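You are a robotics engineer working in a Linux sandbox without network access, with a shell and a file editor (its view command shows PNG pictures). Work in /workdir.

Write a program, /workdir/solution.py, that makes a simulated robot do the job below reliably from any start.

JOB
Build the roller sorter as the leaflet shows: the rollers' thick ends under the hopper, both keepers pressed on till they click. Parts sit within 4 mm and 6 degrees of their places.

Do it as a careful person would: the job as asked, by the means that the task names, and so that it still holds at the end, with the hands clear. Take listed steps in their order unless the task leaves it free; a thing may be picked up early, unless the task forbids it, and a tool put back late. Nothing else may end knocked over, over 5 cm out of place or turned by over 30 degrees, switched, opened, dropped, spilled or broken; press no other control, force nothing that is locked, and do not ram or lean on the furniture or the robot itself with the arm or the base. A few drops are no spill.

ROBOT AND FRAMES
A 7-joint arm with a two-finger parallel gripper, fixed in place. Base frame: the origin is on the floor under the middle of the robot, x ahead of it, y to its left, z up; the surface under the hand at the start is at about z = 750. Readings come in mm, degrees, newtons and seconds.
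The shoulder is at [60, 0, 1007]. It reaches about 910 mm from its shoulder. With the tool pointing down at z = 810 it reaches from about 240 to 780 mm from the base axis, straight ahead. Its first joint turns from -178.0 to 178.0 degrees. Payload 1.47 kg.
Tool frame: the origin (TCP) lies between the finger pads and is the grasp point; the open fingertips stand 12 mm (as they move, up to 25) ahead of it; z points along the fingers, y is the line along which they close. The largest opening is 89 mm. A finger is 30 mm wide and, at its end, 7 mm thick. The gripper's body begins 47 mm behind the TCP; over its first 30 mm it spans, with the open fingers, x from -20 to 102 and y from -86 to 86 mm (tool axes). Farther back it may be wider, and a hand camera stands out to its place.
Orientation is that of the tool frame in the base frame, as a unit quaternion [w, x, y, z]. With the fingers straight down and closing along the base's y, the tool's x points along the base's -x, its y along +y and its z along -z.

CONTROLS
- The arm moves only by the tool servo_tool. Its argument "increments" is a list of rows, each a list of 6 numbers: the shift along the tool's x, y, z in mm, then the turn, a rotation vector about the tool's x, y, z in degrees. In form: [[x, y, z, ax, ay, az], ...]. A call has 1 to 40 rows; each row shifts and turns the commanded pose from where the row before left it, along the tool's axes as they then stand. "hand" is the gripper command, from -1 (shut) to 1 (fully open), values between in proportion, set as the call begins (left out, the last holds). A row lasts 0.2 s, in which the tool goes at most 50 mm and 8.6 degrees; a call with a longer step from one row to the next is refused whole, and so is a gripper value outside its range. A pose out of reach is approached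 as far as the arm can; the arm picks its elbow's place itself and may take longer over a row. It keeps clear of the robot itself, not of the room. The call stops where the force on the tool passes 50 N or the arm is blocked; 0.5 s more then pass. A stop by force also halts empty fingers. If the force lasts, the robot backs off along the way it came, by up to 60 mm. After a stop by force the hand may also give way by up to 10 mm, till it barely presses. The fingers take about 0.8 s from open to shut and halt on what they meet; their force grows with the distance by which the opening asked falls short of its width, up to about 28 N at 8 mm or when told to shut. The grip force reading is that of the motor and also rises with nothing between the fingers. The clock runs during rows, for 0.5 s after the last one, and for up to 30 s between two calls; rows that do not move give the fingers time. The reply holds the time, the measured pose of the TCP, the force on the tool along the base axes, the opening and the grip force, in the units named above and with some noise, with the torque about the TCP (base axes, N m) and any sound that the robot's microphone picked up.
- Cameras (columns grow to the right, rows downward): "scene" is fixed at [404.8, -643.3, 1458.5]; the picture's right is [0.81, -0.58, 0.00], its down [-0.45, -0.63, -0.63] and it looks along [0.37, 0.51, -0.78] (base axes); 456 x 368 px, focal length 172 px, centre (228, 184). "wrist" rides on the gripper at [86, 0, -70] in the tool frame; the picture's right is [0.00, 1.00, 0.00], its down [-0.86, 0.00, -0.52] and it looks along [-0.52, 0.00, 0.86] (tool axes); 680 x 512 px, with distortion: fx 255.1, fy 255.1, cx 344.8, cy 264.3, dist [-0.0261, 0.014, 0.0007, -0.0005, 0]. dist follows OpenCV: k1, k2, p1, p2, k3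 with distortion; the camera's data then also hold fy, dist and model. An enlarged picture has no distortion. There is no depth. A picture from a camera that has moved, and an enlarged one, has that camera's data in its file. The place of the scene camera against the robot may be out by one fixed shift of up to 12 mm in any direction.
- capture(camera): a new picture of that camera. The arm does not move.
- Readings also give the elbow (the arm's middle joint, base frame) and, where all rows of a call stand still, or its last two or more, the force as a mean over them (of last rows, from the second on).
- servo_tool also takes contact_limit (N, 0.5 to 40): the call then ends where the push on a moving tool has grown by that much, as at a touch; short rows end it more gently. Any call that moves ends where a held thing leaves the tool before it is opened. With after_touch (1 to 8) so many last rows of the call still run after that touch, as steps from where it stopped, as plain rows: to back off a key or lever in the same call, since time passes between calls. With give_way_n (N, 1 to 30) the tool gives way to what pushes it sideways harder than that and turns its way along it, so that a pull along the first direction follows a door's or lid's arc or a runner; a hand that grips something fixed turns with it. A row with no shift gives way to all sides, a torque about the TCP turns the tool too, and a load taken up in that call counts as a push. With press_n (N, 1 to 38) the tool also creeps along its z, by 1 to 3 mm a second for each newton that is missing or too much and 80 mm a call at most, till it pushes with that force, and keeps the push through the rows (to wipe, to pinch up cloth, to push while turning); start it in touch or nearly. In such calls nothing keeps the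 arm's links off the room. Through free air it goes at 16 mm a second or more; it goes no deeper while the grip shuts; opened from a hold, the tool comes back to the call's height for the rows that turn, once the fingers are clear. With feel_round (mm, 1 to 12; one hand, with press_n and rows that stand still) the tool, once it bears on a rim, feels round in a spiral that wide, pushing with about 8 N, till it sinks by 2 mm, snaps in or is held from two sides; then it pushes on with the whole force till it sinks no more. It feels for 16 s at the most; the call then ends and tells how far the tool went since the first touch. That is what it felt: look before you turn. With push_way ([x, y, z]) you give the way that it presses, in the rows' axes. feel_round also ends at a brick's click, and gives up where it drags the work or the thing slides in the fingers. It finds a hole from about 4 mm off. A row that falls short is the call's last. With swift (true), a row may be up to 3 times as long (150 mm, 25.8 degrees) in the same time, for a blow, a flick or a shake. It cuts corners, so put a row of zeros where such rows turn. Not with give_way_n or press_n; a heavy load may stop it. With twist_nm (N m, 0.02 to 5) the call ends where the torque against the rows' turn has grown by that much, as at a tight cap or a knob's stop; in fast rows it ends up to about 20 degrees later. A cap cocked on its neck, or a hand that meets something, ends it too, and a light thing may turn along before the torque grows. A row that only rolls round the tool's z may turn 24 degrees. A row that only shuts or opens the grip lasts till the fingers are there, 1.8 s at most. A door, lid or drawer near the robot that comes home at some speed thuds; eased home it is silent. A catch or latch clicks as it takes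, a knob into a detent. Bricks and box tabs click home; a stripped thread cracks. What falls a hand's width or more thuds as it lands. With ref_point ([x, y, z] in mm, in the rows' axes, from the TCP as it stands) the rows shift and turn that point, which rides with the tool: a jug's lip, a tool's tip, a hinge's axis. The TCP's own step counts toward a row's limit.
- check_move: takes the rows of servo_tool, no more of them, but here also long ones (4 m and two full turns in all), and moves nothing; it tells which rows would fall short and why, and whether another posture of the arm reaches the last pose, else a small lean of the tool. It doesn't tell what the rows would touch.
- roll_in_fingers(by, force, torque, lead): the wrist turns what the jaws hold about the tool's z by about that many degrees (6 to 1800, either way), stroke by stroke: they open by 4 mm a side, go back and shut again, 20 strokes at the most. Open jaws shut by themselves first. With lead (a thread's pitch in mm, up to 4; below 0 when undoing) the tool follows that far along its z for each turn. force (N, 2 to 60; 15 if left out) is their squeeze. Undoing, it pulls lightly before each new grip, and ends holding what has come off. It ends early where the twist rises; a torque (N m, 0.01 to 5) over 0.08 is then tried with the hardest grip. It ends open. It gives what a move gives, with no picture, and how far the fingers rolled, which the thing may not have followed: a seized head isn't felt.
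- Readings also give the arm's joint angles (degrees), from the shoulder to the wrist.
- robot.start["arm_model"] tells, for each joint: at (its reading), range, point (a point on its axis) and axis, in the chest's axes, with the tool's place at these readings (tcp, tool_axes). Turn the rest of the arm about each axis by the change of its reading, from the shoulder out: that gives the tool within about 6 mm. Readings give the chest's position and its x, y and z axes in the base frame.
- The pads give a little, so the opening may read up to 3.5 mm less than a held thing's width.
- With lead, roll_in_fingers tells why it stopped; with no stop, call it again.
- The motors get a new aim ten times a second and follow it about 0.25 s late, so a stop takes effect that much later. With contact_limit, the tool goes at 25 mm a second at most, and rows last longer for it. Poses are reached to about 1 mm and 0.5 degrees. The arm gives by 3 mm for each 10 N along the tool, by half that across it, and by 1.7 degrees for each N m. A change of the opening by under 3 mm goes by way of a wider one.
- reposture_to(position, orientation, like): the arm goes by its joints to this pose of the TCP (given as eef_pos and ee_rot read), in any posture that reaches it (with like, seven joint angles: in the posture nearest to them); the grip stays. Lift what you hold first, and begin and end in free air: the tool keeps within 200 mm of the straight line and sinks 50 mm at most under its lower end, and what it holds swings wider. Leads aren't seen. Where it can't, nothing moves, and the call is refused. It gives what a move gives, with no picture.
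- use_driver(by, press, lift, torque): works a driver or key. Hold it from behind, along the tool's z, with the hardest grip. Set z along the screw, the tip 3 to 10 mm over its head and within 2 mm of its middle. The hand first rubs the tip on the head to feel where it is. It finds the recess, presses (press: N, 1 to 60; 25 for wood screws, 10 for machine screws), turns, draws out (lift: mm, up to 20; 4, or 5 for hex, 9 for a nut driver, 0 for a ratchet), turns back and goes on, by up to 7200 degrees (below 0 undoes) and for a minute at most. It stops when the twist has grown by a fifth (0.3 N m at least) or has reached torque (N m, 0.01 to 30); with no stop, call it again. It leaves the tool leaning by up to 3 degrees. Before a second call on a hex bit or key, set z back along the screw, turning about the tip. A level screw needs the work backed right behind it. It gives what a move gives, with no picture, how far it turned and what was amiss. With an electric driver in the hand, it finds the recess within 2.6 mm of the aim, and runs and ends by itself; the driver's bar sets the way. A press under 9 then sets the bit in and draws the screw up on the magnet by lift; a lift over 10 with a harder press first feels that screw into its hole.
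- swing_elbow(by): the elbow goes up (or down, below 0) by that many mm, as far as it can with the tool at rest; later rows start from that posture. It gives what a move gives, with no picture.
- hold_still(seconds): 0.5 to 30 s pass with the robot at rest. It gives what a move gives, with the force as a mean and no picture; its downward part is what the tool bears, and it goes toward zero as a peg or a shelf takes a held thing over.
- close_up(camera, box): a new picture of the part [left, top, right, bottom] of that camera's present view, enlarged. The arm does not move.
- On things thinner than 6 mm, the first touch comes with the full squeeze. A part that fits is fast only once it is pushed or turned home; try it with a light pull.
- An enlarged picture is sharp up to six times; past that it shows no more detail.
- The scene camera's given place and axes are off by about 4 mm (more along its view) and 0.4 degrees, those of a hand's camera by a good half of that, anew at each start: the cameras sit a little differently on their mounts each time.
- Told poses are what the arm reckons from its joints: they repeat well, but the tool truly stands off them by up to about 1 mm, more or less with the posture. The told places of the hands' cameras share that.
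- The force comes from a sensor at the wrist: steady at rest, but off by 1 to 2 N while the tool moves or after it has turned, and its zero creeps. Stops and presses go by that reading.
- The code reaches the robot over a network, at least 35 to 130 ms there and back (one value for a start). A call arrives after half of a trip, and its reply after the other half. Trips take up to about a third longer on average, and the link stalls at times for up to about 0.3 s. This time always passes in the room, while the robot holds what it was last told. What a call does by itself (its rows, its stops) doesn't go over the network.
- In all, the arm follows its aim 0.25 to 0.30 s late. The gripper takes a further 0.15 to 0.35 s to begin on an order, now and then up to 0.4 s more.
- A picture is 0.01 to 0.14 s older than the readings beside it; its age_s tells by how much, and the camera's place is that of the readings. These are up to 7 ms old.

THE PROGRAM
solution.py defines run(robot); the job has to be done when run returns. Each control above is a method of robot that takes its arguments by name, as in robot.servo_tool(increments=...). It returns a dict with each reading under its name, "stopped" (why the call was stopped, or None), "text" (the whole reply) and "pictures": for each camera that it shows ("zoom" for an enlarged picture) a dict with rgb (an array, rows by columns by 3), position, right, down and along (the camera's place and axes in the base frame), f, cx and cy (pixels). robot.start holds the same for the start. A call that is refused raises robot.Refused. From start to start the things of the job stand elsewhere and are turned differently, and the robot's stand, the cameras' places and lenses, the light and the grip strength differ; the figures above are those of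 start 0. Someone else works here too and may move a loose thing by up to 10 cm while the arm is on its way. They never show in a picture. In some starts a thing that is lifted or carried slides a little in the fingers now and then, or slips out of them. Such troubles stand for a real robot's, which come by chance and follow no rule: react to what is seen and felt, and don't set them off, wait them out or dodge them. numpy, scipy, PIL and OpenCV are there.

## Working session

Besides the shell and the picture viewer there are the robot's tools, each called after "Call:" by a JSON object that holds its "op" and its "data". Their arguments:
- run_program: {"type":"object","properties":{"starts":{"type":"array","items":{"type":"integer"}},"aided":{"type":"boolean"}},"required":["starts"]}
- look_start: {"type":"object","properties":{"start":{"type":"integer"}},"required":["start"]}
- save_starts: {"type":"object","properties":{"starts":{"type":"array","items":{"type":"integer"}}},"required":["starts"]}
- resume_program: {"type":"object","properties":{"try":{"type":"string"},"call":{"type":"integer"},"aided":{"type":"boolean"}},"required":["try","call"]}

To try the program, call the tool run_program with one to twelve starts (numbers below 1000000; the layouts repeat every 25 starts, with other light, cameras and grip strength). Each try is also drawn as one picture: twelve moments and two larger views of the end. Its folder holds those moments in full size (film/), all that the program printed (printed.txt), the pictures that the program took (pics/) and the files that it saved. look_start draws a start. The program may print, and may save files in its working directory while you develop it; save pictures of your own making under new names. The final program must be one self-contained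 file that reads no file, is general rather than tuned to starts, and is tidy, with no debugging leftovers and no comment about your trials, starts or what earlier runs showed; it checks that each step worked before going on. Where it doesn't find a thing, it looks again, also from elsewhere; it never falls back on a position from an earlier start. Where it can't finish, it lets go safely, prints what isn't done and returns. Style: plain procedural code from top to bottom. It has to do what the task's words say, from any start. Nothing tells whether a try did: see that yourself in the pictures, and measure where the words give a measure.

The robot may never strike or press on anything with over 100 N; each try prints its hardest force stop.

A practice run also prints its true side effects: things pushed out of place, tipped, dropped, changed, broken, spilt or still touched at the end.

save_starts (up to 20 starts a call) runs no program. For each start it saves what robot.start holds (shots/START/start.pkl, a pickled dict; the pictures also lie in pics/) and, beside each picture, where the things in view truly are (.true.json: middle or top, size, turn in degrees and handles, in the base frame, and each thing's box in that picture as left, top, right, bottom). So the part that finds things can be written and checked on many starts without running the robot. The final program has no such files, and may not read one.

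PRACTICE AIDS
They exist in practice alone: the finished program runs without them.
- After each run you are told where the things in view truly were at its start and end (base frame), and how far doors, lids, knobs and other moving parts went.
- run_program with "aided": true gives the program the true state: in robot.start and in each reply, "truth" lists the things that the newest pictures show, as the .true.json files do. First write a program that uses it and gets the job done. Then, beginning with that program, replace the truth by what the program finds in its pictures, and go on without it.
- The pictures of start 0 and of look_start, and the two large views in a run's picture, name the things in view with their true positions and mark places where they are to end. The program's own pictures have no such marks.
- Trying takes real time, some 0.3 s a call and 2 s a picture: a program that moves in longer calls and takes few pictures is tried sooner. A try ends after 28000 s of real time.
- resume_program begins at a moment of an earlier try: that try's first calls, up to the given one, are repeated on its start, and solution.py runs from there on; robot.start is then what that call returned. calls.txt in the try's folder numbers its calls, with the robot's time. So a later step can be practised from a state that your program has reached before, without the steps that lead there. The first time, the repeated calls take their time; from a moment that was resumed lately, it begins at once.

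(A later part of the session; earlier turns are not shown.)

```bash
cd /workdir/dev; cat p3_see.py p4_find.py
```

```text
# ---------------------------------------------------------------- pictures

def view_of(picture):
    """A picture without distortion, with its camera's pose and the hand that stands in it."""
    rgb = np.ascontiguousarray(picture["rgb"], np.uint8)
    focal, centre = np.array([picture["f"], picture.get("fy", picture["f"])]), np.array([picture["cx"], picture["cy"]])
    if picture.get("dist") is not None:
        lens = np.array([[focal[0], 0, centre[0]], [0, focal[1], centre[1]], [0, 0, 1]])
        rgb = cv2.undistort(rgb, lens, np.array(picture["dist"], float))
    told = pose_from_axes(picture["position"], [picture["right"], picture["down"], picture["along"]])
    image = cv2.GaussianBlur(rgb.astype(np.float32), (0, 0), 0.8)
    return {"image": image, "focal": focal, "centre": centre, "told": told, "camera": told @ STATE["mount"],
            "size": np.array(rgb.shape[1::-1]), "grain": float(np.median(slopes(image)[0])),
            "hand": {"shape": hand_body(STATE["gap"], False), "pose": STATE["tool"]}}


def take():
    """A picture of the wrist camera."""
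    STATE["wide"] = view_of(STATE["robot"].capture(camera="wrist")["pictures"]["wrist"])
    return STATE["wide"]


def take_close(points):
    """An enlarged picture that shows these points."""
    wide = dict(STATE["wide"], camera=STATE["tool"] @ inverse(STATE["wide"]["hand"]["pose"]) @ STATE["wide"]["camera"])
    pixels = np.clip(project(wide, points), 0, wide["size"])
    low, high = pixels.min(axis=0), pixels.max(axis=0)
    half = wide["size"] / 2 * np.clip(((high - low + 10) / wide["size"]).max(), 1 / 6, 0.95)
    middle = np.clip((low + high) / 2, half, wide["size"] - half)
    box = [int(round(value)) for value in np.r_[middle - half, middle + half]]
    return view_of(STATE["robot"].close_up(camera="wrist", box=box)["pictures"]["zoom"])


def slopes(image):
    """How steeply the colour changes at each pixel, and in which direction."""
    dx, dy = (cv2.Sobel(image, cv2.CV_32F, *order, scale=1 / 8) for order in [(1, 0), (0, 1)])
    xx, yy, xy = (dx * dx).sum(axis=2), (dy * dy).sum(axis=2), (dx * dy).sum(axis=2)
    return np.sqrt(xx + yy), np.arctan2(2 * xy, xx - yy) / 2


def project(view, points):
    local = (np.asarray(points) - view["camera"][:3, 3]) @ view["camera"][:3, :3]
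    return local[..., :2] / np.maximum(local[..., 2:], 1.0) * view["focal"] + view["centre"]


def rays_of(view, pixels):
    flat = (np.asarray(pixels, float) - view["centre"]) / view["focal"]
    return np.concatenate([flat, np.ones_like(flat[..., :1])], axis=-1) @ view["camera"][:3, :3].T


def at_height(view, pixels, height):
    """Where the pixels' rays come down to this height."""
    eye, rays = view["camera"][:3, 3], rays_of(view, pixels)
    return eye + rays * (height - eye[2]) / np.minimum(rays[..., 2:], -0.01)


def in_picture(view, pixels, border=3):
    return ((pixels >= border) & (pixels <= view["size"] - 1 - border)).all(axis=-1)


def sample(layer, pixels):
    """The layer's values at the nearest pixels."""
    return layer[np.clip(np.rint(pixels[..., 1]).astype(int), 0, layer.shape[0] - 1),
                 np.clip(np.rint(pixels[..., 0]).astype(int), 0, layer.shape[1] - 1)]


def hidden(points, eye, things, margin=-0.1):
    """Which of the points the things, grown by the margin, hide from the eye."""
    out = np.zeros(len(points), bool)
    for thing in things:
        shape, back = thing["shape"], inverse(thing["pose"])
        local = carry(back, points)
        rays = carry(back, eye) - local
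        nearest = np.clip(((shape["middle"] - local) * rays).sum(axis=1) / (rays ** 2).sum(axis=1), 0, 1)
        passing = np.linalg.norm(local + nearest[:, None] * rays - shape["middle"], axis=1)
        near = np.flatnonzero(passing < shape["radius"] + max(margin, 0))
        for planes in shape["planes"] if len(near) else []:
            rate = planes[:, :3] @ rays[near].T + 1e-9
            crossing = (margin - planes[:, :3] @ local[near].T - planes[:, 3:]) / rate
            out[near] |= np.where(rate < 0, crossing, 0).max(axis=0, initial=0) < np.where(rate > 0, crossing, 1).min(axis=0)
    return out


def covered(view, things, margin):
    """A mask of the pixels in which these things, grown by the margin, stand."""
    mask = np.zeros(view["size"][::-1], np.uint8)
    for thing in things:
        for corners in thing["shape"]["solids"]:
            points = carry(thing["pose"], corners)
            ahead = (points - view["camera"][:3, 3]) @ view["camera"][:3, 2]
            if ahead.min() > 10:
                outline = cv2.convexHull(np.rint(project(view, points)).astype(np.int32))
                cv2.fillConvexPoly(mask, outline, 1)
                cv2.polylines(mask, [outline], True, 1, 1 + int(2 * margin * view["focal"][0] / ahead.mean()))
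    return mask > 0


def in_front(view, things, depth, margin):
    """A mask of the pixels in which these things, grown by the margin, stand nearer than this depth."""
    columns, rows = view["size"] // 6
    pixels = (np.indices((rows, columns)).reshape(2, -1).T[:, ::-1] + 0.5) * view["size"] / [columns, rows] - 0.5
    eye = view["camera"][:3, 3]
    mask = hidden(eye + depth * rays_of(view, pixels), eye, things, margin).reshape(rows, columns)
    return cv2.resize(mask.astype(np.float32), tuple(view["size"])) > 0.3


def hand_mask(view):
    if "hand mask" not in view:
        view["hand mask"] = in_front(view, [view["hand"]], 300, 1.5)
    return view["hand mask"]


def colour_mask(view, kind):
    """The pixels that have this kind's colour. Greens and teal are told apart by the bench's own hue."""
    if "hsv" not in view:
        view["hsv"] = cv2.split(cv2.cvtColor(cv2.GaussianBlur(view["image"], (0, 0), 0.7) / 255, cv2.COLOR_RGB2HSV))
    if kind not in view:
        hue, saturation, value = view["hsv"]
        hue = hue - STATE["bench hue"] * (kind in ("bench", "green cup", "bed"))
        view[kind] = np.any([((hue - first) % 360 <= last - first) & (saturation >= least) & (saturation <= most)
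                             & (value >= darkest) for first, last, least, most, darkest in COLOURS[kind]], axis=0)
    return view[kind]


def learn_bench_hue(view):
    hue, saturation, _ = cv2.cvtColor(view["image"] / 255, cv2.COLOR_RGB2HSV).transpose(2, 0, 1)
    STATE["bench hue"] = float(np.median(hue[(saturation > 0.35) & (abs(hue - 160) < 35)]))


COLOURS = {     # ranges of hue from and to, saturation from and to, least brightness
    "bench": [(-25, 22, 0.2, 1, 0.06)], "bed": [(13, 48, 0.35, 1, 0.2)], "green cup": [(-60, -13, 0.4, 1, 0.12)],
    "red cup": [(-20, 15, 0.5, 1, 0.12)], "yellow cup": [(30, 62, 0.5, 1, 0.25)], "bearing": [(15, 62, 0.4, 1, 0.14)],
    "keeper": [(14, 48, 0.4, 1, 0.6), (14, 30, 0.5, 1, 0.15)], "rest": [(18, 55, 0.25, 0.8, 0.25)],
    "hopper": [(200, 245, 0.45, 1, 0.12)], "frame": [(0, 360, 0, 0.3, 0.36)], "roller": [(0, 360, 0, 0.3, 0.33)]}


# ---------------------------------------------------------------- fitting shapes to pictures

def new_thing(kind, frame):
    return {"kind": kind, "shape": SHAPES[kind], "pose": frame}


def middle_of(thing):
    return carry(thing["pose"], thing["shape"]["middle"])


def corners_of(thing):
    return carry(thing["pose"], thing["shape"]["corners"])


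def around(thing, margin):
    """Points that enclose the thing with about this margin."""
    return middle_of(thing) + (corners_of(thing) - middle_of(thing)) * (1 + margin / thing["shape"]["radius"])


def others(*things):
    return [other for other in THINGS if not any(other is thing for thing in things)]


def shown_edges(thing, eye, blockers):
    """The thing's edge points that show toward the eye, with their directions and weights (less where they crowd)."""
    shape, frame = thing["shape"], thing["pose"]
    to_eye = carry(inverse(frame), eye) - shape["edges"]
    one, two = ((faces * to_eye).sum(axis=1) > 0 for faces in (shape["one"], shape["two"]))
    shown = np.flatnonzero(np.where(shape["rounded"], one != two, one | two))
    lifted = carry(frame, shape["edges"][shown] + 2.0 * Z * shape["on_loop"][shown, None])
    shown = shown[~hidden(lifted, eye, [thing] + blockers)]
    rays, share = to_eye[shown], shape["share"][shown]
    rays = rays / np.linalg.norm(rays, axis=1)[:, None] * norm(to_eye.mean(axis=0))
    pairs = cKDTree(rays).query_pairs(0.5 * shape["pitch"], output_type="ndarray")
    crowd = share + np.bincount(pairs.ravel(), share[pairs[:, ::-1].ravel()], len(share))
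    return carry(frame, shape["edges"][shown]), shape["along"][shown] @ frame[:3, :3].T, share / np.maximum(crowd, 1)


def seen_edges(view, group, blockers):
    """The edge points of a group of things that the picture should show."""
    eye = view["camera"][:3, 3]
    edges = [shown_edges(thing, eye, blockers + [one for one in group if one is not thing]) for thing in group]
    points, along, share = (np.concatenate(column) for column in zip(*edges))
    seen = in_picture(view, project(view, points)) & ~hidden(points, eye, [view["hand"]], 1.8)
    return points[seen], along[seen], share[seen]


def upper_faces(thing, eye):
    """Points on the faces that show the thing's own colour to the eye; metal mirrors the bench in its sides."""
    points, normals = carry(thing["pose"], thing["shape"]["skin"]), thing["shape"]["normals"] @ thing["pose"][:3, :3].T
    least = -0.3 if thing["kind"].split()[-1] in ("cup", "keeper", "hopper") else 0.6
    return points[(normals[:, 2] > least) & (((eye - points) * normals).sum(axis=1) > 0)]


def edge_offsets(view, points, along, window):
    """For each edge point: its normal in the picture, the way to the best edge along it, and how sure that is."""
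    pixels = project(view, points)
    tangents = project(view, points + 0.1 * along) - pixels
    tangents /= np.linalg.norm(tangents, axis=1)[:, None] + 1e-12
    normals = tangents[:, ::-1] * [-1, 1]
    steps = np.arange(-np.ceil(window) - 1.5, np.ceil(window) + 1.6, 0.5)
    profile = 0
    for aside in (-2, 0, 2):
        spots = (pixels[:, None] + steps[:, None] * normals[:, None] + aside * tangents[:, None]).astype(np.float32)
        profile = profile + cv2.remap(view["image"], spots, None, cv2.INTER_LINEAR, borderMode=cv2.BORDER_REPLICATE)
    slope, steps = np.linalg.norm(profile[:, 2:] - profile[:, :-2], axis=2) / 3, steps[2:-2]
    before, here, after = slope[:, :-2], slope[:, 1:-1], slope[:, 2:]
    merit = ((here > before) & (here >= after)) * np.sqrt(here) * np.exp(-(steps / window) ** 2)
    best = np.arange(len(points)), merit.argmax(axis=1)
    bend = np.minimum(before[best] - 2 * here[best] + after[best], -1e-6)
    offsets = steps[best[1]] + np.clip(0.25 * (before[best] - after[best]) / bend, -0.5, 0.5)
    return normals, offsets, (merit[best] > 0) * np.clip(here[best] / (1.5 * view["grain"] + 0.5) - 0.7, 0, 1)


def fit(view, group, blockers, slack, start=3.0, axes=None):
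    """Moves a rigid group of things till its edges lie on the picture's; gives the share of them that does.

    slack: how far it may be off in the six freedoms of axes (upright ones through its middle if left out).
    start: how far, in mm, an edge is first sought.
    """
    axes = pose(middle_of(group[0])) if axes is None else axes
    eye, turn = view["camera"][:3, 3], view["camera"][:3, :3]
    scale = view["focal"][0] / max((middle_of(group[0]) - eye) @ turn[:, 2], 60.0)
    last = np.clip(0.3 * scale, 1.5, 2.5)
    total = np.zeros(6)
    for number, window in enumerate(np.geomspace(max(start * scale, last), last, 7)):
        if number % 3 == 0:
            points, along, share = seen_edges(view, group, blockers)
        if len(points) < 12:
            return 0.0
        normals, offsets, sure = edge_offsets(view, points, along, window)
        local = (points - eye) @ turn
        across = np.c_[normals, -(normals * local[:, :2]).sum(axis=1) / local[:, 2]] @ turn.T @ axes[:3, :3]
        rows = np.c_[across, np.radians(np.cross(carry(inverse(axes), points), across))]
        pixel = local[:, 2] / view["focal"][0]
        weights = share * sure / (1 + (2.5 * offsets / window) ** 2) / (0.1 + 0.15 * window * pixel) ** 2
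        weights *= 60 / max(share.sum(), 60)
        prior = 1 / np.asarray(slack, float) ** 2
        step = np.linalg.solve(rows.T * weights @ rows + np.diag(prior), rows.T @ (weights * offsets * pixel) - prior * total)
        total += step
        change = axes @ pose(step[:3], step[3:]) @ inverse(axes)
        points, along = carry(change, points), along @ change[:3, :3].T
        for thing in group:
            thing["pose"] = change @ thing["pose"]
    window = np.clip(0.8 * scale, 1.5, 4.0)
    _, offsets, sure = edge_offsets(view, points, along, window)
    return float(share @ (sure * np.clip(2 - 2 * abs(offsets) / window, 0, 1)) / share.sum())


def colour_cover(view, thing, blockers):
    """The share of the thing's upper faces that has its colour, and the share of them that is in sight."""
    eye = view["camera"][:3, 3]
    upper = upper_faces(thing, eye)
    upper = upper[~hidden(upper, eye, [thing])]
    pixels = project(view, upper)
    pixels = pixels[in_picture(view, pixels) & ~hidden(upper, eye, blockers + [view["hand"]])]
    if len(pixels) < 8:
        return 0.0, 0.0
    return float(sample(grown(colour_mask(view, thing["kind"]), 1), pixels).mean()), len(pixels) / len(upper)


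def grown(mask, by):
    return cv2.dilate(mask.astype(np.uint8), cv2.getStructuringElement(cv2.MORPH_ELLIPSE, (2 * by + 1,) * 2)) > 0


def cues(view, kind, near, reach, blockers):
    """For a rough search near a point: a small cut-out view, its edges by direction, colour and open pixels."""
    radius = SHAPES[kind]["radius"]
    around = project(view, near + (radius + reach) * grid((-1, 1), (-1, 1), (-1, 1)))
    low = np.clip(around.min(axis=0), 0, view["size"] - 40).astype(int)
    high = np.clip(around.max(axis=0), low + 40, view["size"]).astype(int)
    across = view["focal"][0] * radius / norm(near - view["camera"][:3, 3])
    size = np.rint((high - low) * np.clip(max(60, 0.8 * radius) / across, 0.2, 1)).astype(int)
    shrink = size / (high - low)
    small = {"camera": view["camera"], "size": size, "focal": view["focal"] * shrink,
             "centre": (view["centre"] - low + 0.5) * shrink - 0.5}
    depth = (near - view["camera"][:3, 3]) @ view["camera"][:3, 2]
    alike = [thing for thing in blockers if thing["kind"] == kind and "seat" not in thing]
    taken = hand_mask(view) | in_front(view, blockers, depth - min(radius / 3, 15), 0) | covered(view, alike, 0)
    image, colour, taken = (
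        cv2.resize(layer[low[1]:high[1], low[0]:high[0]].astype(np.float32), tuple(size), interpolation=cv2.INTER_AREA)
        for layer in (view["image"], colour_mask(view, kind), taken))
    steep, angle = slopes(image)
    strong = np.clip((steep - np.median(steep)) / (2 * np.median(steep) + 4), 0, 1)
    strong *= (steep / (cv2.dilate(steep, np.ones((3, 3))) + 1e-6)) ** 2
    edges = np.dstack([strong * np.exp(2.5 * (np.cos(2 * angle - k * np.pi / 4) - 1)) for k in range(8)])
< truncated lines 285-312 >
...hanges nothing."""
    draws = np.vstack([np.zeros(6), dice.uniform(-1, 1, (count - 1, 6)) * spread])
    changes = np.tile(np.eye(4), (count, 1, 1))
    changes[:, :3, :3], changes[:, :3, 3] = Rotation.from_rotvec(np.radians(draws[:, 3:])).as_matrix(), draws[:, :3]
    return changes


def anneal(hints, kind, guesses, spread, axes, rounds, keep=4):
    """Scatters poses ever more finely round each guess, dropping the worse guesses; gives the rest, best first."""
    small, edges, colour, free = hints
    shape, dice, spread = SHAPES[kind], np.random.default_rng(0), np.array(spread, float)
    scale = small["focal"][0] / norm(carry(guesses[0], shape["middle"]) - small["camera"][:3, 3])

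    def applied(changes, guess):
        about = pose(carry(guess, shape["middle"])) if axes is None else axes
        return about @ changes @ inverse(about)

    if len(guesses) < 4:
        guesses = [change @ guess for guess in guesses for change in applied(scatter(spread, 12 // len(guesses), dice), guess)]
        spread = spread * 0.5
    for number in range(rounds):
        blur = np.clip(0.1 * scale * max(spread[:3].max(), np.radians(spread[3:].max()) * shape["radius"]), 0.8, 4)
        soft = cv2.GaussianBlur(cv2.dilate(edges, np.ones((2 * int(blur * 0.7) + 1,) * 2)), (0, 0), blur * 0.7)
        changes, rated = scatter(spread, 250, dice), []
        for guess in guesses:
            tried = applied(changes, guess)
            scores = rough_scores(small, soft, colour, free, new_thing(kind, guess), tried, np.random.default_rng(number))
            rated.append((scores.max(), tried[scores.argmax()] @ guess))
        rated.sort(key=lambda entry: -entry[0])
        guesses, spread = [frame for _, frame in rated[:max(keep, len(rated) * 2 // 3)]], spread * 0.55
    return guesses[:keep]


def look_alikes(kind, frame):
    """Poses that show nearly the same edges: turned by quarters, and long things shifted lengthwise."""
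    middle = carry(frame, SHAPES[kind]["middle"])
    shifts = span(100, 10) if kind == "roller" else [0]
    turns = {"roller": (0, 180), "bed": (0, 180), "hopper": (0, 90, 180, 270)}.get(kind, (0, 90))
    return [moved(frame, shift * frame[:3, 0], turn * Z, middle) for turn in turns for shift in shifts]


def match_of(view, thing, blockers, slack, start, axes=None):
    """Fits the thing, and rates from 0 to 1 how well its edges and its colour then agree with the picture."""
    support = fit(view, [thing], blockers, slack, start, axes)
    return support * min(1.0, colour_cover(view, thing, blockers)[0] / 0.75)


def spill_of(view, thing):
    """The share of a narrow band round the thing that still has its colour."""
    band = covered(view, [thing], 4.0) & ~covered(view, [thing], 0.8) & ~hand_mask(view)
    return colour_mask(view, thing["kind"])[band].sum() / (band.sum() + 1)


def search(view, kind, guesses, spread, blockers, slack, axes=None):
    """Seeks a thing round each guessed pose; gives the best one and its match.

    spread: how far it may be off in the six freedoms of axes (upright ones through its middle if left out).
    """
    near = carry(guesses[0], SHAPES[kind]["middle"])
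    hints = cues(view, kind, near, 1.5 * max(spread[:3]), blockers)
    pixel = norm(near - view["camera"][:3, 3]) / hints[0]["focal"][0]
    poses = anneal(hints, kind, guesses, spread, axes, 6)
    if axes is None:
        turn = np.degrees(5 * pixel / SHAPES[kind]["radius"])
        alikes = [alike for frame in poses[:2] for alike in look_alikes(kind, frame)]
        poses = poses[:2] + anneal(hints, kind, alikes, [5 * pixel, 5 * pixel, 0, 0, 0, turn], None, 4)
    things = [new_thing(kind, frame) for frame in poses + [guesses[0]]]
    matches = [match_of(view, thing, blockers, slack, 2 * pixel, axes) for thing in things]
    best = int(np.argmax([match - spill_of(view, thing) for thing, match in zip(things, matches)]))
    return things[best], matches[best]


ON_BENCH = (10, 10, 0.3, 0.05, 0.05, 10)


# ---------------------------------------------------------------- finding things

def of_kind(kind):
    return [thing for thing in THINGS if thing["kind"] == kind]


def bed_pose():
    return of_kind("bed")[0]["pose"]


def forget(thing):
    THINGS[:] = others(thing)


def missing():
    return [kind for kind, count in COUNTS.items() if len(of_kind(kind)) < count]


def resting_poses(kind, fallen):
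    """How a thing of this kind stands on the bench, and how it may lie there after a fall."""
    if kind == "roller":
        return [pose(Z * (STATE["bench"] + 24))] + ([pose(Z * (STATE["bench"] + 15.5), 1.8 * Y)] if fallen else [])
    poses = [pose()] + [pose(turn=turn) for turn in TOPPLED.get(kind.split()[-1], []) if fallen]
    return [raised(frame, STATE["bench"] - carry(frame, SHAPES[kind]["corners"])[:, 2].min()) for frame in poses]


def blobs(view, kind, things):
    """The middle pixels of patches of this kind's colour on the bench, other than the things; largest first."""
    known = covered(view, things, 4.0) | hand_mask(view)
    mask = cv2.morphologyEx((colour_mask(view, kind) & ~known).astype(np.uint8), cv2.MORPH_OPEN, np.ones((3, 3)))
    count, labels = cv2.connectedComponents(grown(mask, 3).astype(np.uint8))
    plain = colour_mask(view, "bench") | covered(view, THINGS, 4.0) | known
    radius, found = SHAPES[kind]["radius"], []
    for label in range(1, count):
        pixels = np.argwhere((labels == label) & (mask > 0))[:, ::-1]
        middle = pixels.mean(axis=0)
        place = at_height(view, middle, STATE["bench"] + 20)
        pixel = (place - view["camera"][:3, 3]) @ view["camera"][:3, 2] / view["focal"][0]
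        area = len(pixels) * pixel ** 2
        round_it = project(view, place + grid(span(1.5 * radius + 20, 8), span(1.5 * radius + 20, 8), [0]))
        steep = view["camera"][2, 3] - place[2] > 0.9 * norm((place - view["camera"][:3, 3])[:2])
        on_bench = 200 < norm(place[:2]) < 1050 and sample(plain, round_it).mean() > 0.3
        if steep and on_bench and 0.1 < area / radius ** 2 < 5:
            found.append((area, middle))
    return [middle for _, middle in sorted(found, key=lambda entry: -entry[0])]


def search_at(view, kind, pixel, spread, rests, blockers):
    """Seeks a thing whose middle shows about at this pixel, in each resting pose and turned all round."""
    results = []
    for frame in rests:
        middle = carry(frame, SHAPES[kind]["middle"])
        shift = (at_height(view, pixel, middle[2] + 0.5 * (middle[2] - STATE["bench"])) - middle) * [1, 1, 0]
        whole = kind in ("bed", "hopper", "roller") or abs(frame[2, 2]) < 0.9
        guesses = [moved(frame, shift, Z * turn, middle) for turn in range(0, 360 if whole else 180, 30)]
        results.append(search(view, kind, guesses, [spread, spread, 0, 0, 0, 20], blockers, ROUGHLY_ON_BENCH))
    return results


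def best_of(view, results, blockers):
    """The likeliest of these things: a match counts for more the more edges it rests on, and if it is upright."""
    def evidence(result):
        thing, match = result
        shown = seen_edges(view, [thing], blockers)[2].sum()
        return (match - spill_of(view, thing) - 0.45 + 0.05 * (thing["pose"][2, 2] > 0.9)) * shown

    return max([result for result in results if result[1] > SURE] or results, key=evidence)


def overlaps(thing, things):
    """Whether a good part of the thing would lie inside the others."""
    points = carry(thing["pose"], thing["shape"]["skin"] - 3 * thing["shape"]["normals"])
    return any((depth_in(other, points) < 0).mean() > 0.1 for other in things)


def depth_in(thing, points):
    """How far each point lies outside the thing, at the least."""
    local = carry(inverse(thing["pose"]), points)
    return np.min([depth_outside(planes, local) for planes in thing["shape"]["planes"]], axis=0)


def discover(view, fallen):
    """Seeks the things that are still missing in this picture, and checks each one in an enlarged picture."""
    for kind in missing():
        radius, rests, tried = SHAPES[kind]["radius"], resting_poses(kind, fallen), []
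        while kind in missing() and len(tried) < 8:
            fresh = [pixel for pixel in blobs(view, kind, THINGS) if all(norm(pixel - old) > 3 for old in tried)]
            if not fresh:
                break
            tried.append(fresh[0])
            rough, match = max(search_at(view, kind, fresh[0], 0.6 * radius, rests, THINGS), key=lambda found: found[1])
            if match < 0.35 or colour_cover(view, rough, THINGS)[1] < 0.6:
                continue
            close = take_close(around(rough, 0.3 * radius))
            results = [search(close, kind, [rough["pose"]], [8, 8, 0, 0, 0, 10], THINGS, ROUGHLY_ON_BENCH)]
            if radius < 100:
                results += search_at(close, kind, project(close, middle_of(rough)), 8, rests, THINGS)
            thing, match = best_of(close, results, THINGS)
            note("found", kind, match, spill_of(close, thing), thing, close)
            if match - 0.7 * spill_of(close, thing) > SURE and not overlaps(thing, THINGS):
                THINGS.append(dict(thing, view=close))
                STATE["clutter"] = STATE["clutter"][depth_in(thing, STATE["clutter"]) > 25]


def search_askew(view, kind, place, blockers):
    """Seeks a thing in any pose, with its middle about on the line of sight to this place."""
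    middle, radius, eye = SHAPES[kind]["middle"], SHAPES[kind]["radius"], view["camera"][:3, 3]
    sight = (place - eye) / norm(place - eye)
    axes = pose_from_axes(place, [view["camera"][:3, 0], np.cross(sight, view["camera"][:3, 0]), sight])
    guesses = [pose(place, turn) @ pose(-middle) for turn in Rotation.random(150, 0).as_rotvec(degrees=True)]
    spread = np.array([radius / 4, radius / 4, 40, 20, 20, 20])
    results = [search(view, kind, [frame], 0.4 * spread, blockers, ASKEW, axes)
               for frame in anneal(cues(view, kind, place, 25, blockers), kind, guesses, spread, axes, 6, 8)]
    best, match = best_of(view, results, blockers)
    if match > SURE - 0.1:
        alikes = look_alikes(kind, best["pose"]) if kind == "roller" else [
            best["pose"] @ pose(middle, turn) @ pose(-middle) for turn in Rotation.create_group("O").as_rotvec(degrees=True)]
        results += [search(view, kind, [frame], [6, 6, 15, 20, 20, 20] if kind != "roller" else [6, 6, 15, 4, 4, 4], blockers, ASKEW,
                           pose(carry(frame, middle)) @ pose_from_axes((0, 0, 0), axes[:3, :3].T)) for frame in alikes]
    return best_of(view, results, blockers)


def discover_askew(view, kind):
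    """Seeks a thing that may have fallen on others, where it can lie in any pose."""
    hue = next((kinds for kinds in LIKE_COLOURS if kind in kinds), [kind])
    for pixel in blobs(view, kind, [thing for thing in THINGS if thing["kind"] in hue])[:4]:
        if kind in missing():
            close = take_close(at_height(view, pixel, STATE["bench"] + 40) + (SHAPES[kind]["radius"] + 8) * grid(*[(-1, 1)] * 3))
            thing, match = best_of(close, [search_askew(close, kind, at_height(view, pixel, STATE["bench"] + height), THINGS)
                                           for height in (25, 80)], THINGS)
            note("ASKEW", kind, match, spill_of(close, thing), thing, close)
            if match - 0.7 * spill_of(close, thing) > SURE + 0.1 and corners_of(thing)[:, 2].min() > STATE["bench"] - 8:
                THINGS.append(thing)


def paper_mask(view):
    """The pixels of large white sheets, with what is printed on them."""
    _, saturation, value = view["hsv"]
    white = (saturation < 0.25) & (value > 0.5) & ~covered(view, THINGS, 5.0) & ~hand_mask(view)
    white = cv2.morphologyEx(white.astype(np.uint8), cv2.MORPH_OPEN, np.ones((5, 5)))
    sheets = np.zeros_like(white)
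    for outline in cv2.findContours(grown(white, 2).astype(np.uint8), cv2.RETR_EXTERNAL, cv2.CHAIN_APPROX_SIMPLE)[0]:
        if cv2.contourArea(outline) > 0.003 * white.size:
            cv2.fillConvexPoly(sheets, cv2.convexHull(outline), 1)
    return sheets > 0


def carve(views, masks, height, lean):
    """Columns of points on the bench that fall in the masks from every view; and the feet that are seen bare."""
    levels = np.arange(6, height, 12)
    points = grid(np.arange(120, 1100, 10), span(750, 10), levels)
    points += np.outer(points[:, 2], lean * X) + STATE["bench"] * Z
    filled, empty = np.zeros(len(points), bool), np.zeros(len(points), bool)
    for view, mask in zip(views, masks):
        pixels = project(view, points)
        seen = in_picture(view, pixels, 8) & ~sample(covered(view, THINGS, 6.0) | grown(hand_mask(view), 4), pixels)
        filled |= seen & sample(mask, pixels)
        empty |= seen & ~sample(mask, pixels)
    standing = np.cumprod((filled & ~empty).reshape(-1, len(levels)), axis=1).ravel() > 0
    return points[standing], points[::len(levels)][empty[::len(levels)]]


def map_clutter(views):
    """Maps what else stands about: strange things up to a hand's height, and tall leaflets that lean away."""
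    strange = [cv2.medianBlur(colour_mask(view, "bench").astype(np.uint8), 5) == 0 for view in views]
    low, STATE["bare"] = carve(views, strange, 60, 0.0)
    STATE["clutter"] = np.vstack([low, carve(views, [paper_mask(view) for view in views], 280, 0.33)[0]])


def calibrate(sightings):
    """Finds how the camera really sits on the hand, from the bed as it showed in several views, if they agree."""
    bed = of_kind("bed")[0]
    corners = bed["shape"]["corners"]

    def misfit(values):
        mount, placed = pose(values[:3], values[3:6]), moved(bed["pose"], values[6:9], values[9:])
        gaps = [carry(told @ mount @ seen, corners) - carry(placed, corners) for told, seen in sightings]
        return np.r_[np.ravel(gaps) / 2.5, values[:3] / 3, values[3:6] / 0.3,
                     (placed[2, 3] - BENCH_HEIGHT) / 2.0, placed[2, :2] / 0.002]

    values = least_squares(misfit, np.zeros(12), loss="soft_l1").x
    note("mount", values[:6], np.abs(misfit(values)[:-9]).mean() * 2.5)
    if abs(misfit(values)[:-9]).mean() > 1.2:
        return False
    STATE["mount"], bed["pose"] = pose(values[:3], values[3:6]), moved(bed["pose"], values[6:9], values[9:])
    STATE["bench"] = bed["pose"][2, 3]
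    return True


COUNTS = {"bed": 1, "roller": 2, "rest": 1, "red cup": 1, "green cup": 1, "yellow cup": 1, "hopper": 1,
          "keeper": 2, "frame": 2, "bearing": 4}
TOPPLED = {"cup": [90 * X, 90 * Y, 180 * X], "frame": [90 * X, 90 * Y], "bearing": [90 * X, 90 * Y, 180 * X],
           "keeper": [90 * Y], "hopper": [66.5 * Y, -66.5 * Y, 66.5 * X, 180 * X]}
LIKE_COLOURS = [("yellow cup", "bearing", "keeper", "rest"), ("frame", "roller")]
BENCH_HEIGHT = 750.0
SURE = 0.55                                     # a match above this is the thing itself
ROUGHLY_ON_BENCH = (10, 10, 1.0, 0.2, 0.2, 10)
ASKEW = (10, 10, 10, 10, 10, 10)
```

```bash
cd /workdir/dev; cat p5_plan.py
```

```text
# ---------------------------------------------------------------- planning

PINCHES = {     # closing axis, width, the point between the pads, and a cost that ranks them
    "cup": [(X, 54, (0, 0, 30), 0), (Y, 52, (0, 0, 30), 0)],
    "frame": [(X, 20, (0, 0, 60), 0), (X, 20, (0, 0, 40), 1.5), (Y, 84, (0, 0, 66), 2), (Y, 84, (0, 0, 44), 2.5)],
    "bearing": [(X, 32, (0, 0, 11), 0), (Y, 28, (0, 0, 11), 0.5)],
    "roller": [(Y, 29, (-16, 0, 2), 0)],
    "keeper": [(Y, 84, (0, 0, 10), 0.3), (X, 20, (0, 0, 10), 0), (Z, 12, (0, 0, 6), 0)],
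    "hopper": [(X, 26, (0, 56, 16), 0), (X, 54, (0, 0, 36), 1.5), (Y, 54, (0, 0, 40), 2)]}


def grips_of(kind):
    """Ways to hold a part: the tool's pose in the part's frame, the width held and a cost."""
    if kind not in GRIPS:
        GRIPS[kind], skin = [], SHAPES[kind]["skin"]
        for axis, width, point, cost in PINCHES[kind.split()[-1]]:
            face = skin[abs((skin - point) @ axis - width / 2) < 0.5]
            ahead, tip, found = -Z if axis[2] == 0 else X, fingertip(width), []
            for side, angle, aside, back in grid((1, -1), range(0, 360, 15), (0, 8, -8), (0, 2, 5, 9, 13)):
                straight = pose_from_axes(point, [np.cross(side * axis, ahead), side * axis, ahead])
                tool = straight @ pose(turn=angle * Y) @ pose([aside, 0, 8 - tip - back])
                x, _, z = carry(inverse(tool), face).T
                touched = ((abs(x) < 15) & (z < tip - 1.5) & (z > tip - 32)).sum()
                found.append((tool, touched, cost + 0.05 * abs(aside) + 0.05 * back))
            most = max(touched for _, touched, _ in found)
            GRIPS[kind] += [{"tool": tool, "width": width, "cost": cost + 1 - touched / most}
                            for tool, touched, cost in found if touched > 0.2 * most]
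    return GRIPS[kind]


def skins(things):
    return np.vstack([np.zeros((0, 3))] + [carry(thing["pose"], thing["shape"]["skin"]) for thing in things])


def clearance(body, frame, points, enough):
    """How far the body keeps from the points, up to what is enough."""
    local, least = frame[:3, :3].T @ points.T - (frame[:3, 3] @ frame[:3, :3])[:, None], enough
    local = in_box(local, body["boxes"][:, 0].min(axis=0) - least, body["boxes"][:, 1].max(axis=0) + least)
    for (low, high), planes in zip(body["boxes"], body["planes"]) if local.size else []:
        least = depth_outside(planes, in_box(local, low - least, high + least).T).min(initial=least)
    return least


def in_box(columns, low, high):
    x, y, z = columns
    return columns[:, (z < high[2]) & (z > low[2]) & (x < high[0]) & (x > low[0]) & (y < high[1]) & (y > low[1])]


def within(points, place, reach):
    return points[np.linalg.norm(points[:, :2] - place[:2], axis=1) < reach]


def lean_of(tool):
    return np.degrees(np.arccos(np.clip(-tool[2, 2], -1, 1)))


def seat_depth(thing):
    return SEAT_DEPTHS[thing["kind"].split()[-1]]


def opening(width, to_pick):
    """The opening with which the fingers come to a part of this width, or leave it."""
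    return min(FULL_GAP, width + (12 if to_pick else 5))


def station(kind, frame, things, to_pick, hover):
    """A pose at which a part is picked up or set down, with what stands round it."""
    place = frame[:3, 3]
    return {"pose": frame, "to pick": to_pick, "hover": hover, "rated": {}, "postures": {},
            "own": carry(frame, SHAPES[kind]["skin"]), "things": within(skins(things), place, 260),
            "clutter": within(STATE["clutter"], place, 260)}


def rate(stop, grip):
    """What it costs to use this grip at a station: the hand must fit there and the arm must reach."""
    if id(grip) not in stop["rated"]:
        stop["rated"][id(grip)] = np.inf
        tool = stop["pose"] @ grip["tool"]
        shut, spread = hand_body(grip["width"]), hand_body(opening(grip["width"], stop["to pick"]))
        if carry(tool, shut["corners"])[:, 2].min() < STATE["bench"] + 1.5 or not in_reach(raised(tool, stop["hover"])):
            return np.inf
        room = 8.0
        for height in (0, 30):
            if room < 0.3 or clearance(spread, raised(tool, height), stop["own"], 1.0) < 1.0:
                return np.inf
            room = clearance(spread, raised(tool, height), stop["things"], room)
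        room = clearance(shut, tool, stop["things"], room)
        key = tuple(np.rint(np.r_[tool[:3, 3] / 25, 10 * tool[:3, 1], 10 * tool[:3, 2]]))
        if room >= 0.3 and key not in stop["postures"]:
            stop["postures"][key] = postures([raised(tool, stop["hover"]), tool])
        if room < 0.3 or stop["postures"][key] is None:
            return np.inf
        joints = stop["postures"][key][0]
        crowded = 15 - clearance(spread, tool, stop["clutter"], 15)
        stop["rated"][id(grip)] = 3 * (1 - room / 8) ** 2 + 0.25 * crowded + abs(joints[2]) / 40 + abs(joints[6]) / 400
    return stop["rated"][id(grip)]


def best_transfer(kind, source, targets, banned=()):
    """The cheapest grip that serves at the source and at one of the targets: (cost, grip, target), or None."""
    options = []
    for target in targets:
        for grip in grips_of(kind):
            axes = [stop["pose"][2, :3] @ grip["tool"][:3, :3] for stop in (source, target)]
            if all(abs(up[1]) < 0.35 and up[2] < -0.45 for up in axes) and id(grip) not in banned:
                leans = [np.degrees(np.arccos(min(1.0, -up[2]))) for up in axes]
                options.append((grip["cost"] + (leans[0] + 1.5 * leans[1]) / 30, grip, target))
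    best = (np.inf, None, None)
    for cost, grip, target in sorted(options, key=lambda option: option[0]):
        if cost >= best[0]:
            break
        cost += rate(target, grip)
        if cost < best[0] and cost + rate(source, grip) < best[0]:
            best = (cost + rate(source, grip), grip, target)
    return best if best[1] else None


def free_spots(thing, near):
    """Places on the bare bench, in easy reach and near a point, with room for the thing and the fingers."""
    bare = STATE["bare"]
    taken = cKDTree(np.vstack([skins(others(thing)), STATE["clutter"]])[:, :2])
    room = np.minimum(taken.query(bare[:, :2])[0] - thing["shape"]["radius"], 70)
    reach = np.linalg.norm(bare[:, :2] - STATE["arm"]["points"][0, :2], axis=1)
    cost = np.linalg.norm((bare - near)[:, :2], axis=1) - 6 * room + 3 * np.maximum(abs(reach - 480) - 90, 0)
    cost[(room < 12) | (reach > 660) | (reach < 260)] = np.inf
    spots = []
    while len(spots) < 3 and np.isfinite(cost.min()):
        spots.append(bare[cost.argmin()])
        cost[np.linalg.norm(bare - spots[-1], axis=1) < 90] = np.inf
    return spots


def stops_at(thing, spot, toppled):
    """Stations at which the part could rest on the bench at this spot, turned all round."""
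    kind, stops = thing["kind"], []
    rests = resting_poses(kind, True)[-1:] if kind == "roller" else resting_poses(kind, toppled)
    rests += [rest @ pose(turn=180 * Z) for rest in rests if abs(rest[2, 2]) < 0.1]
    for rest, turn in itertools.product(rests, range(0, 360, 45)):
        middle = carry(rest, thing["shape"]["middle"])
        frame = moved(rest, (spot - middle) * [1, 1, 0], (bearing_of(spot) + turn) * Z, middle)
        stops.append(station(kind, frame, others(thing), True, 50))
    return stops


def seat_station(thing, seat):
    return station(thing["kind"], bed_pose() @ seat, others(thing), False, seat_depth(thing) + 25)


def plan(thing, seats, banned):
    """The next transfer on a part's way to one of the seats: (grip, pose, whether that is a seat), or None.

    Where no one grip serves both where it lies and at its seat, it is set down in between, up to three times.
    """
    kind, goals = thing["kind"], [seat_station(thing, seat) for seat in seats]
    source = station(kind, thing["pose"], others(thing), True, PICK_HOVER)
    direct = best_transfer(kind, source, goals, banned)
    for spot in [] if direct and direct[0] < 7 else free_spots(thing, goals[0]["pose"][:3, 3]):
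        stops = stops_at(thing, spot, thing["pose"][2, 2] < 0.8)
        ahead, paid = goals, {id(goal): 0.0 for goal in goals}
        for _ in range(3):
            steps = [(stop, best_transfer(kind, stop, ahead)) for stop in stops if id(stop) not in paid]
            paid.update({id(stop): step[0] + paid[id(step[2])] for stop, step in steps if step})
            ahead = sorted((stop for stop, step in steps if step), key=lambda stop: paid[id(stop)])[:8]
            firsts = [step for step in (best_transfer(kind, source, [stop], banned) for stop in ahead) if step]
            if firsts:
                cost, grip, stop = min(firsts, key=lambda step: step[0] + paid[id(step[2])])
                if direct and direct[0] < cost + paid[id(stop)] + 2:
                    return direct[1], direct[2]["pose"], True
                return grip, stop["pose"], False
    return (direct[1], direct[2]["pose"], True) if direct else None


def way_is_clear(start, end, points):
    """Whether hand and load keep clear of the points while the joints go straight from start to end."""
    held = STATE["held"]
    tools = [arm_at(joints)[0] for joints in np.linspace(start, end, int(abs(end - start).max() / 3) + 3)]
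    if min(tool[2, 3] for tool in tools) < min(tools[0][2, 3], tools[-1][2, 3]) - 45:
        return False
    for tool in tools:
        bodies = [(hand_body(STATE["gap"]), tool)] + ([(held["shape"], tool @ STATE["in hand"])] if held else [])
        for body, frame in bodies:
            low = carry(frame, body["corners"])[:, 2].min() < STATE["bench"] + 20
            if low or clearance(body, frame, within(points, frame[:3, 3], 330), 18) < 18:
                return False
    return True


def posture_like(tool, joints):
    """The posture for this pose that keeps the elbow as it is at these joint angles."""
    there, points, _ = arm_at(joints)
    return solve_arm(tool, joints, side_of(there) @ (points[3] - points[0])) if in_reach(tool) else None


def travel(goal, then=None):
    """Goes to a pose through free air: straight up, across by the joints, straight down. Tells whether it got there.

    then: a pose to be reached from there without a change of posture.
    """
    found = postures([goal] + ([] if then is None else [then]))
    if found is None:
        return False
    points = np.vstack([skins(others(STATE["held"])), STATE["clutter"]])
    start, routes = STATE["aim"], []
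    for height in STATE["bench"] + np.array([0, 110, 150, 190, 230, 280, 330]):
        ends = [raised(tool, max(0, height - tool[2, 3])) for tool in (start, goal)]
        joints = [STATE["joints"] if height <= start[2, 3] else posture_like(ends[0], STATE["joints"]),
                  posture_like(ends[1], found[0])]
        if joints[0] is not None and joints[1] is not None:
            routes.append([(ends[0], joints[0]), (ends[1], joints[1])])
    middle = overlook(bearing_of((start + goal)[:3, 3] / 2), 430, 300, 0)
    routes += [[route[0], (middle, postures([middle])[0]), route[1]] for route in routes[::-1]]
    clear = (route for route in routes if all(way_is_clear(a[1], b[1], points) for a, b in zip(route, route[1:])))
    route = next(clear, routes[len(routes) // 2] if routes else None)
    if route is None:
        return False
    note("travel", len(route), route[0][0][2, 3], route[-1][0][2, 3], route[-1][1])
    if not is_at(route[0][0]):
        move(route[0][0])
    for tool, joints in route[1:]:
        if still_held():
            reposture(tool, joints)
    if still_held() and is_at(route[-1][0], 8) and not is_at(goal, 1.5):
        move(goal)
    return is_at(goal, 8)


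def overlook(bearing, reach, height, lean):
    """A tool pose at this bearing and reach from the shoulder and this height over the bench, leaning outward."""
    outward = pose(turn=bearing * Z) @ pose([reach, 0, STATE["bench"] + height], -lean * Y) @ pose(turn=180 * X)
    return moved(outward, STATE["arm"]["points"][0] * [1, 1, 0])


def still_held():
    """Whether the fingers are still stopped by what they took, if they took anything."""
    return STATE["held"] is None or STATE["gap"] > STATE["grip"]["width"] - 4


GRIPS = {}
PICK_HOVER = 65.0
SEAT_DEPTHS = {"cup": 9.0, "frame": 9.0, "bearing": 20.0, "roller": 12.0, "keeper": 11.0, "hopper": 31.0}
```

```bash
cd /workdir/dev; cat -n p6_job.py | sed -n 1,260p
```

```text
     1	
     2	
     3	# ---------------------------------------------------------------- looking round
     4	
     5	def look_down_at(point, height, turn, lean=0.0):
     6	    """Brings the camera over a point, turned by so much from the arm's own plane. Tells whether it got there."""
     7	    reach = norm((point - STATE["arm"]["points"][0])[:2])
     8	    for tilt in (lean, lean + 15, lean + 30):
     9	        tool = overlook(bearing_of(point), reach, height, tilt) @ pose(turn=turn * Z)
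    10	        eye, sight = carry(tool, [86, 0, -70]), tool[:3, :3] @ [-0.35, 0, 0.94]
    11	        if travel(moved(tool, (point - eye - sight * (point[2] - eye[2]) / sight[2]) * [1, 1, 0])):
    12	            return True
    13	    return False
    14	
    15	
    16	def survey():
    17	    """Looks over the whole bench, and notes the parts and whatever else stands about."""
    18	    views = []
    19	    for bearing, reach, lean in OUTLOOKS:
    20	        if travel(overlook(bearing, reach, 310, lean)):
    21	            views.append(take())
    22	            discover(views[-1], False)
    23	    map_clutter(views)
    24	
    25	
    26	def seek(kind, *near):
    27	    """Looks for a thing of this kind that is missing: round these points first, then all over the bench.
    28	
    29	    If it isn't on the bare bench, it is sought again as lying askew on other things, the sorter first.
    30	    """
    31	    known, bench = len(of_kind(kind)), [overlook(bearing, reach, 0, 0)[:3, 3] for reach in (380, 620)
    32	                                        for bearing in np.sign(reach - 500) * span(50, 25)]
    33	    sorter = [middle_of(bed) for bed in of_kind("bed")]
    34	    rounds = [(near, 200, (0, 100), False), (bench, 240, (0,), False), (sorter + list(near), 230, (0, 100, -100), True),
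    35	              (bench, 240, (70,), True)]
    36	    for points, height, turns, askew in rounds:
    37	        for turn, point in itertools.product(turns, points):
    38	            if len(of_kind(kind)) == known and look_down_at(np.r_[point[:2], STATE["bench"]], height, turn):
    39	                note("seek", kind, point)
    40	                view = take()
    41	                discover(view, bool(sorter))
    42	                if askew and sorter:
    43	                    discover_askew(view, kind)
    44	    return len(of_kind(kind)) > known
    45	
    46	
    47	def sight_bed():
    48	    """Measures the bed from several sides; gives each camera's told pose and the bed's pose before it."""
    49	    bed, sightings, slack = of_kind("bed")[0], [], (10, 10, 5, 1, 1, 5)
    50	    for height, turn, lean in [(210, 110, 0), (230, 0, 35), (210, 0, 0), (210, -110, 0)]:
    51	        if look_down_at(carry(bed["pose"], 17 * Z), height, turn, lean):
    52	            view = take_close(corners_of(bed))
    53	            seen, _ = search(view, "bed", [bed["pose"]], [12, 12, 0, 0, 0, 3], others(bed), slack)
    54	            match = match_of(view, seen, others(bed), slack, 1.0)
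    55	            note("sighting", match, seen, view)
    56	            if match > SURE:
    57	                sightings.append((view["told"], inverse(view["camera"]) @ seen["pose"]))
    58	    return sightings
    59	
    60	
    61	def levelled(thing):
    62	    """The resting pose that is nearest to the thing's pose."""
    63	    frame = thing["pose"]
    64	    rest = min(resting_poses(thing["kind"], True),
    65	               key=lambda rest: abs(rest[2, 3] - frame[2, 3]) + 100 * norm(rest[2, :3] - frame[2, :3]))
    66	    x, y, _ = (frame[:3, :3] @ rest[:3, :3].T)[:, 0]
    67	    return moved(rest, frame[:3, 3] * [1, 1, 0], np.degrees(np.arctan2(y, x)) * Z)
    68	
    69	
    70	def settle_camera():
    71	    """Calibrates the camera on the bed, and measures the things found so far anew. Tells whether that worked."""
    72	    for _ in range(4):
    73	        if not of_kind("bed") and not seek("bed"):
    74	            return False
    75	        sightings = sight_bed()
    76	        if len(sightings) >= 3 and calibrate(sightings):
    77	            break
    78	        forget(of_kind("bed")[0])
    79	    else:
    80	        return False
    81	    for thing in others(*of_kind("bed")):
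    82	        view = thing["view"]
    83	        view["camera"] = view["told"] @ STATE["mount"]
    84	        again, match = search(view, thing["kind"], [levelled(thing)], [8, 8, 0, 0, 0, 4], others(thing), ON_BENCH)
    85	        if match > SURE:
    86	            thing["pose"] = again["pose"]
    87	    return True
    88	
    89	
    90	# ---------------------------------------------------------------- picking up and putting down
    91	
    92	def locate(thing):
    93	    """Measures a loose thing from where the hand is. Tells whether it is still about there."""
    94	    kind, blockers, view = thing["kind"], others(thing), take_close(around(thing, 15))
    95	    results = [search(view, kind, [levelled(thing)], [7, 7, 0, 0, 0, 8], blockers, ON_BENCH)]
    96	    if results[0][1] < 0.8:
    97	        rivals = search_at(view, kind, project(view, middle_of(thing)), 8, resting_poses(kind, True), blockers)
    98	        rivals.append(search(view, kind, [thing["pose"]], [7, 7, 7, 10, 10, 10], blockers, ASKEW, pose(middle_of(thing))))
    99	        results += [(rival, match - 0.1) for rival, match in rivals]
   100	    found, match = best_of(view, results, blockers)
   101	    note("locate", match, found, view)
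   102	    if match > SURE:
   103	        thing["pose"] = found["pose"]
   104	    return match > SURE
   105	
   106	
   107	def lost(thing, toward=None):
   108	    """Forgets where a thing was, and looks for it there, or on the way from there toward a point."""
   109	    note("LOST", thing)
   110	    forget(thing)
   111	    way = np.zeros(3) if toward is None else toward - middle_of(thing)
   112	    count = int(norm(way[:2]) / 250) + 1
   113	    seek(thing["kind"], *[middle_of(thing) + way * (k + 0.5) / count for k in range(count)])
   114	
   115	
   116	def pick_up(thing, grip):
   117	    """Comes down on the thing from above and grips it. Tells whether it was lifted."""
   118	    tool = thing["pose"] @ grip["tool"]
   119	    set_gap(opening(grip["width"], True))
   120	    move(raised(tool, STATE["aim"][2, 3] - tool[2, 3]))
   121	    touch(tool, 8.0, 4.0)
   122	    note("down", tool[:3, 3] - STATE["tool"][:3, 3], STATE["force"])
   123	    if is_at(tool):
   124	        set_gap(grip["width"] - 14)
   125	        note("shut", STATE["gap"], grip["width"], STATE["force"])
   126	        if abs(STATE["gap"] + 0.5 - grip["width"]) < 3.5:
   127	            off = inverse(STATE["tool"]) @ tool
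   128	            in_hand = pose(off[:3, 3] * [1, 0, 1], turn_between(np.eye(4), off) * Y) @ inverse(grip["tool"])
   129	            STATE.update({"held": thing, "grip": grip, "in hand": in_hand})
   130	            move(raised(STATE["aim"], 30), 8.0, hand=-1.0)
   131	            note("lifted", STATE["gap"], STATE["force"])
   132	            return True
   133	        set_gap(opening(max(grip["width"], STATE["gap"]), True))
   134	    note("MISSED", thing)
   135	    move(raised(STATE["aim"], PICK_HOVER))
   136	    return False
   137	
   138	
   139	def fetch(kind, seats, banned):
   140	    """Picks up a loose part of this kind; gives the pose it is to go to and whether that is a seat, or None."""
   141	    loose = [thing for thing in of_kind(kind) if "seat" not in thing]
   142	    for thing in sorted(loose, key=lambda thing: norm(middle_of(thing) - (bed_pose() @ seats[0])[:3, 3])):
   143	        planned = plan(thing, seats, banned)
   144	        if planned is None:
   145	            note("NO PLAN", thing)
   146	            continue
   147	        grip, goal, is_seat = planned
   148	        tool = thing["pose"] @ grip["tool"]
   149	        note("plan", kind, grip["width"], lean_of(tool), lean_of(goal @ grip["tool"]), is_seat, tool[:3, 3])
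   150	        if not travel(raised(tool, PICK_HOVER), tool):
   151	            banned.add(id(grip))
   152	        elif not locate(thing):
   153	            banned.clear()
   154	            lost(thing)
   155	        elif (norm(turn_between(tool, thing["pose"] @ grip["tool"])) < 30
   156	              and np.isfinite(rate(station(kind, thing["pose"], others(thing), True, PICK_HOVER), grip))):
   157	            STATE["origin"] = thing["pose"]
   158	            if pick_up(thing, grip):
   159	                return goal, is_seat
   160	            banned.add(id(grip))
   161	        return None
   162	    banned.clear()
   163	    if kind in missing():
   164	        seek(kind)
   165	    else:
   166	        lost(loose[0])
   167	    return None
   168	
   169	
   170	def held_pose():
   171	    return STATE["tool"] @ STATE["in hand"]
   172	
   173	
   174	def rate_held(stop):
   175	    """What it costs to bring the held part to a station, as it now sits in the fingers."""
   176	    return rate(dict(stop, own=np.zeros((0, 3)), rated={}), dict(STATE["grip"], tool=inverse(STATE["in hand"])))
   177	
   178	
   179	def has_slid():
   180	    change = STATE["in hand"] @ STATE["grip"]["tool"]
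   181	    return norm(change[:3, 3]) > 3 or norm(turn_between(np.eye(4), change)) > 4
   182	
   183	
   184	def measure(view, kind, expected, tight, spreads, axes):
   185	    """Measures a thing that is expected at a pose; gives it and its match.
   186	
   187	    It is taken to be there, within the tight slack, unless a search over the spreads finds a clearly better match.
   188	    """
   189	    blockers = [thing for thing in others(STATE["held"]) if thing["kind"] != kind or norm(thing["pose"][:3, 3] - expected[:3, 3]) > 15]
   190	    best = new_thing(kind, expected)
   191	    match = match_of(view, best, blockers, tight, 1.2, axes)
   192	    for spread, enough in zip(spreads, (0.92, 0.75)):
   193	        if match < enough:
   194	            slack = np.maximum(tight, np.divide(spreads[0], 4))
   195	            found, _ = search(view, kind, [expected], spread, blockers, slack, axes)
   196	            again = match_of(view, found, blockers, slack, 1.2, axes)
   197	            if again - spill_of(view, found) > match - spill_of(view, best) + 0.1:
   198	                best, match = found, again
   199	    return best, match
   200	
   201	
   202	def see_held(view):
   203	    """Measures how the part sits in the fingers, where it may have slid. Tells whether it was seen."""
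   204	    thing = STATE["held"]
   205	    seen, match = measure(view, thing["kind"], held_pose(), (0.15, 0.4, 0.15, 0.1, 0.15, 0.1),
   206	                          [(5, 1, 5, 0, 8, 0), (15, 1, 15, 0, 25, 0)], STATE["tool"])
   207	    change = inverse(STATE["tool"]) @ seen["pose"] @ inverse(STATE["in hand"])  # dev
   208	    note("held" if norm(change[:3, 3]) + norm(turn_between(np.eye(4), change)) < 2 else "SLID", match, change[:3, 3], turn_between(np.eye(4), change), seen, view)
   209	    if match > SURE:
   210	        STATE["in hand"] = inverse(STATE["tool"]) @ seen["pose"]
   211	    thing["pose"] = held_pose()
   212	    return match > SURE
   213	
   214	
   215	def carry_over(goal, height):
   216	    """Carries the held part to this height over a pose. Tells whether it got there with it."""
   217	    tool = goal @ inverse(STATE["in hand"])
   218	    return still_held() and travel(raised(tool, height), tool) and still_held()
   219	
   220	
   221	def bring(goal):
   222	    """Moves the hand so that the held part comes to this pose."""
   223	    move(goal @ inverse(STATE["in hand"]), 8.0)
   224	
   225	
   226	def lower(goal, limit):
   227	    """Lowers the held part toward this pose till it is pushed back with this force."""
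   228	    touch(raised(goal, -3 - 0.6 * limit) @ inverse(STATE["in hand"]), limit)
   229	    note("lowered", held_pose()[2, 3] - goal[2, 3], STATE["force"], STATE["catches"])
   230	
   231	
   232	def let_go():
   233	    """Opens the fingers a little and rises clear of what they held."""
   234	    STATE["held"]["pose"] = held_pose()
   235	    set_gap(opening(max(STATE["grip"]["width"], STATE["gap"]), False))
   236	    STATE["held"] = None
   237	    move(raised(STATE["aim"], 50), 10.0)
   238	
   239	
   240	def set_down(goal):
   241	    """Stands the held part on the bench at this pose, if it gets there."""
   242	    thing = STATE["held"]
   243	    if carry_over(goal, 50):
   244	        see_held(take_close(around(new_thing(thing["kind"], held_pose()), 20)))
   245	        bring(raised(goal, 8))
   246	        lower(goal, 5.0)
   247	        if still_held():
   248	            let_go()
   249	            thing["pose"] = goal
   250	
   251	
   252	def free_hand():
   253	    """Sets a part that is still in the fingers down on the bench, or looks for one that has slipped out."""
   254	    thing, origin = STATE["held"], STATE["origin"]
   255	    if not still_held():
   256	        set_gap(0)
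   257	        STATE["grip"] = dict(STATE["grip"], width=max(STATE["gap"], 8))
   258	    if still_held():
   259	        note("ASIDE", thing)
   260	        stops = [stop for spot in free_spots(thing, STATE["tool"][:3, 3])
```

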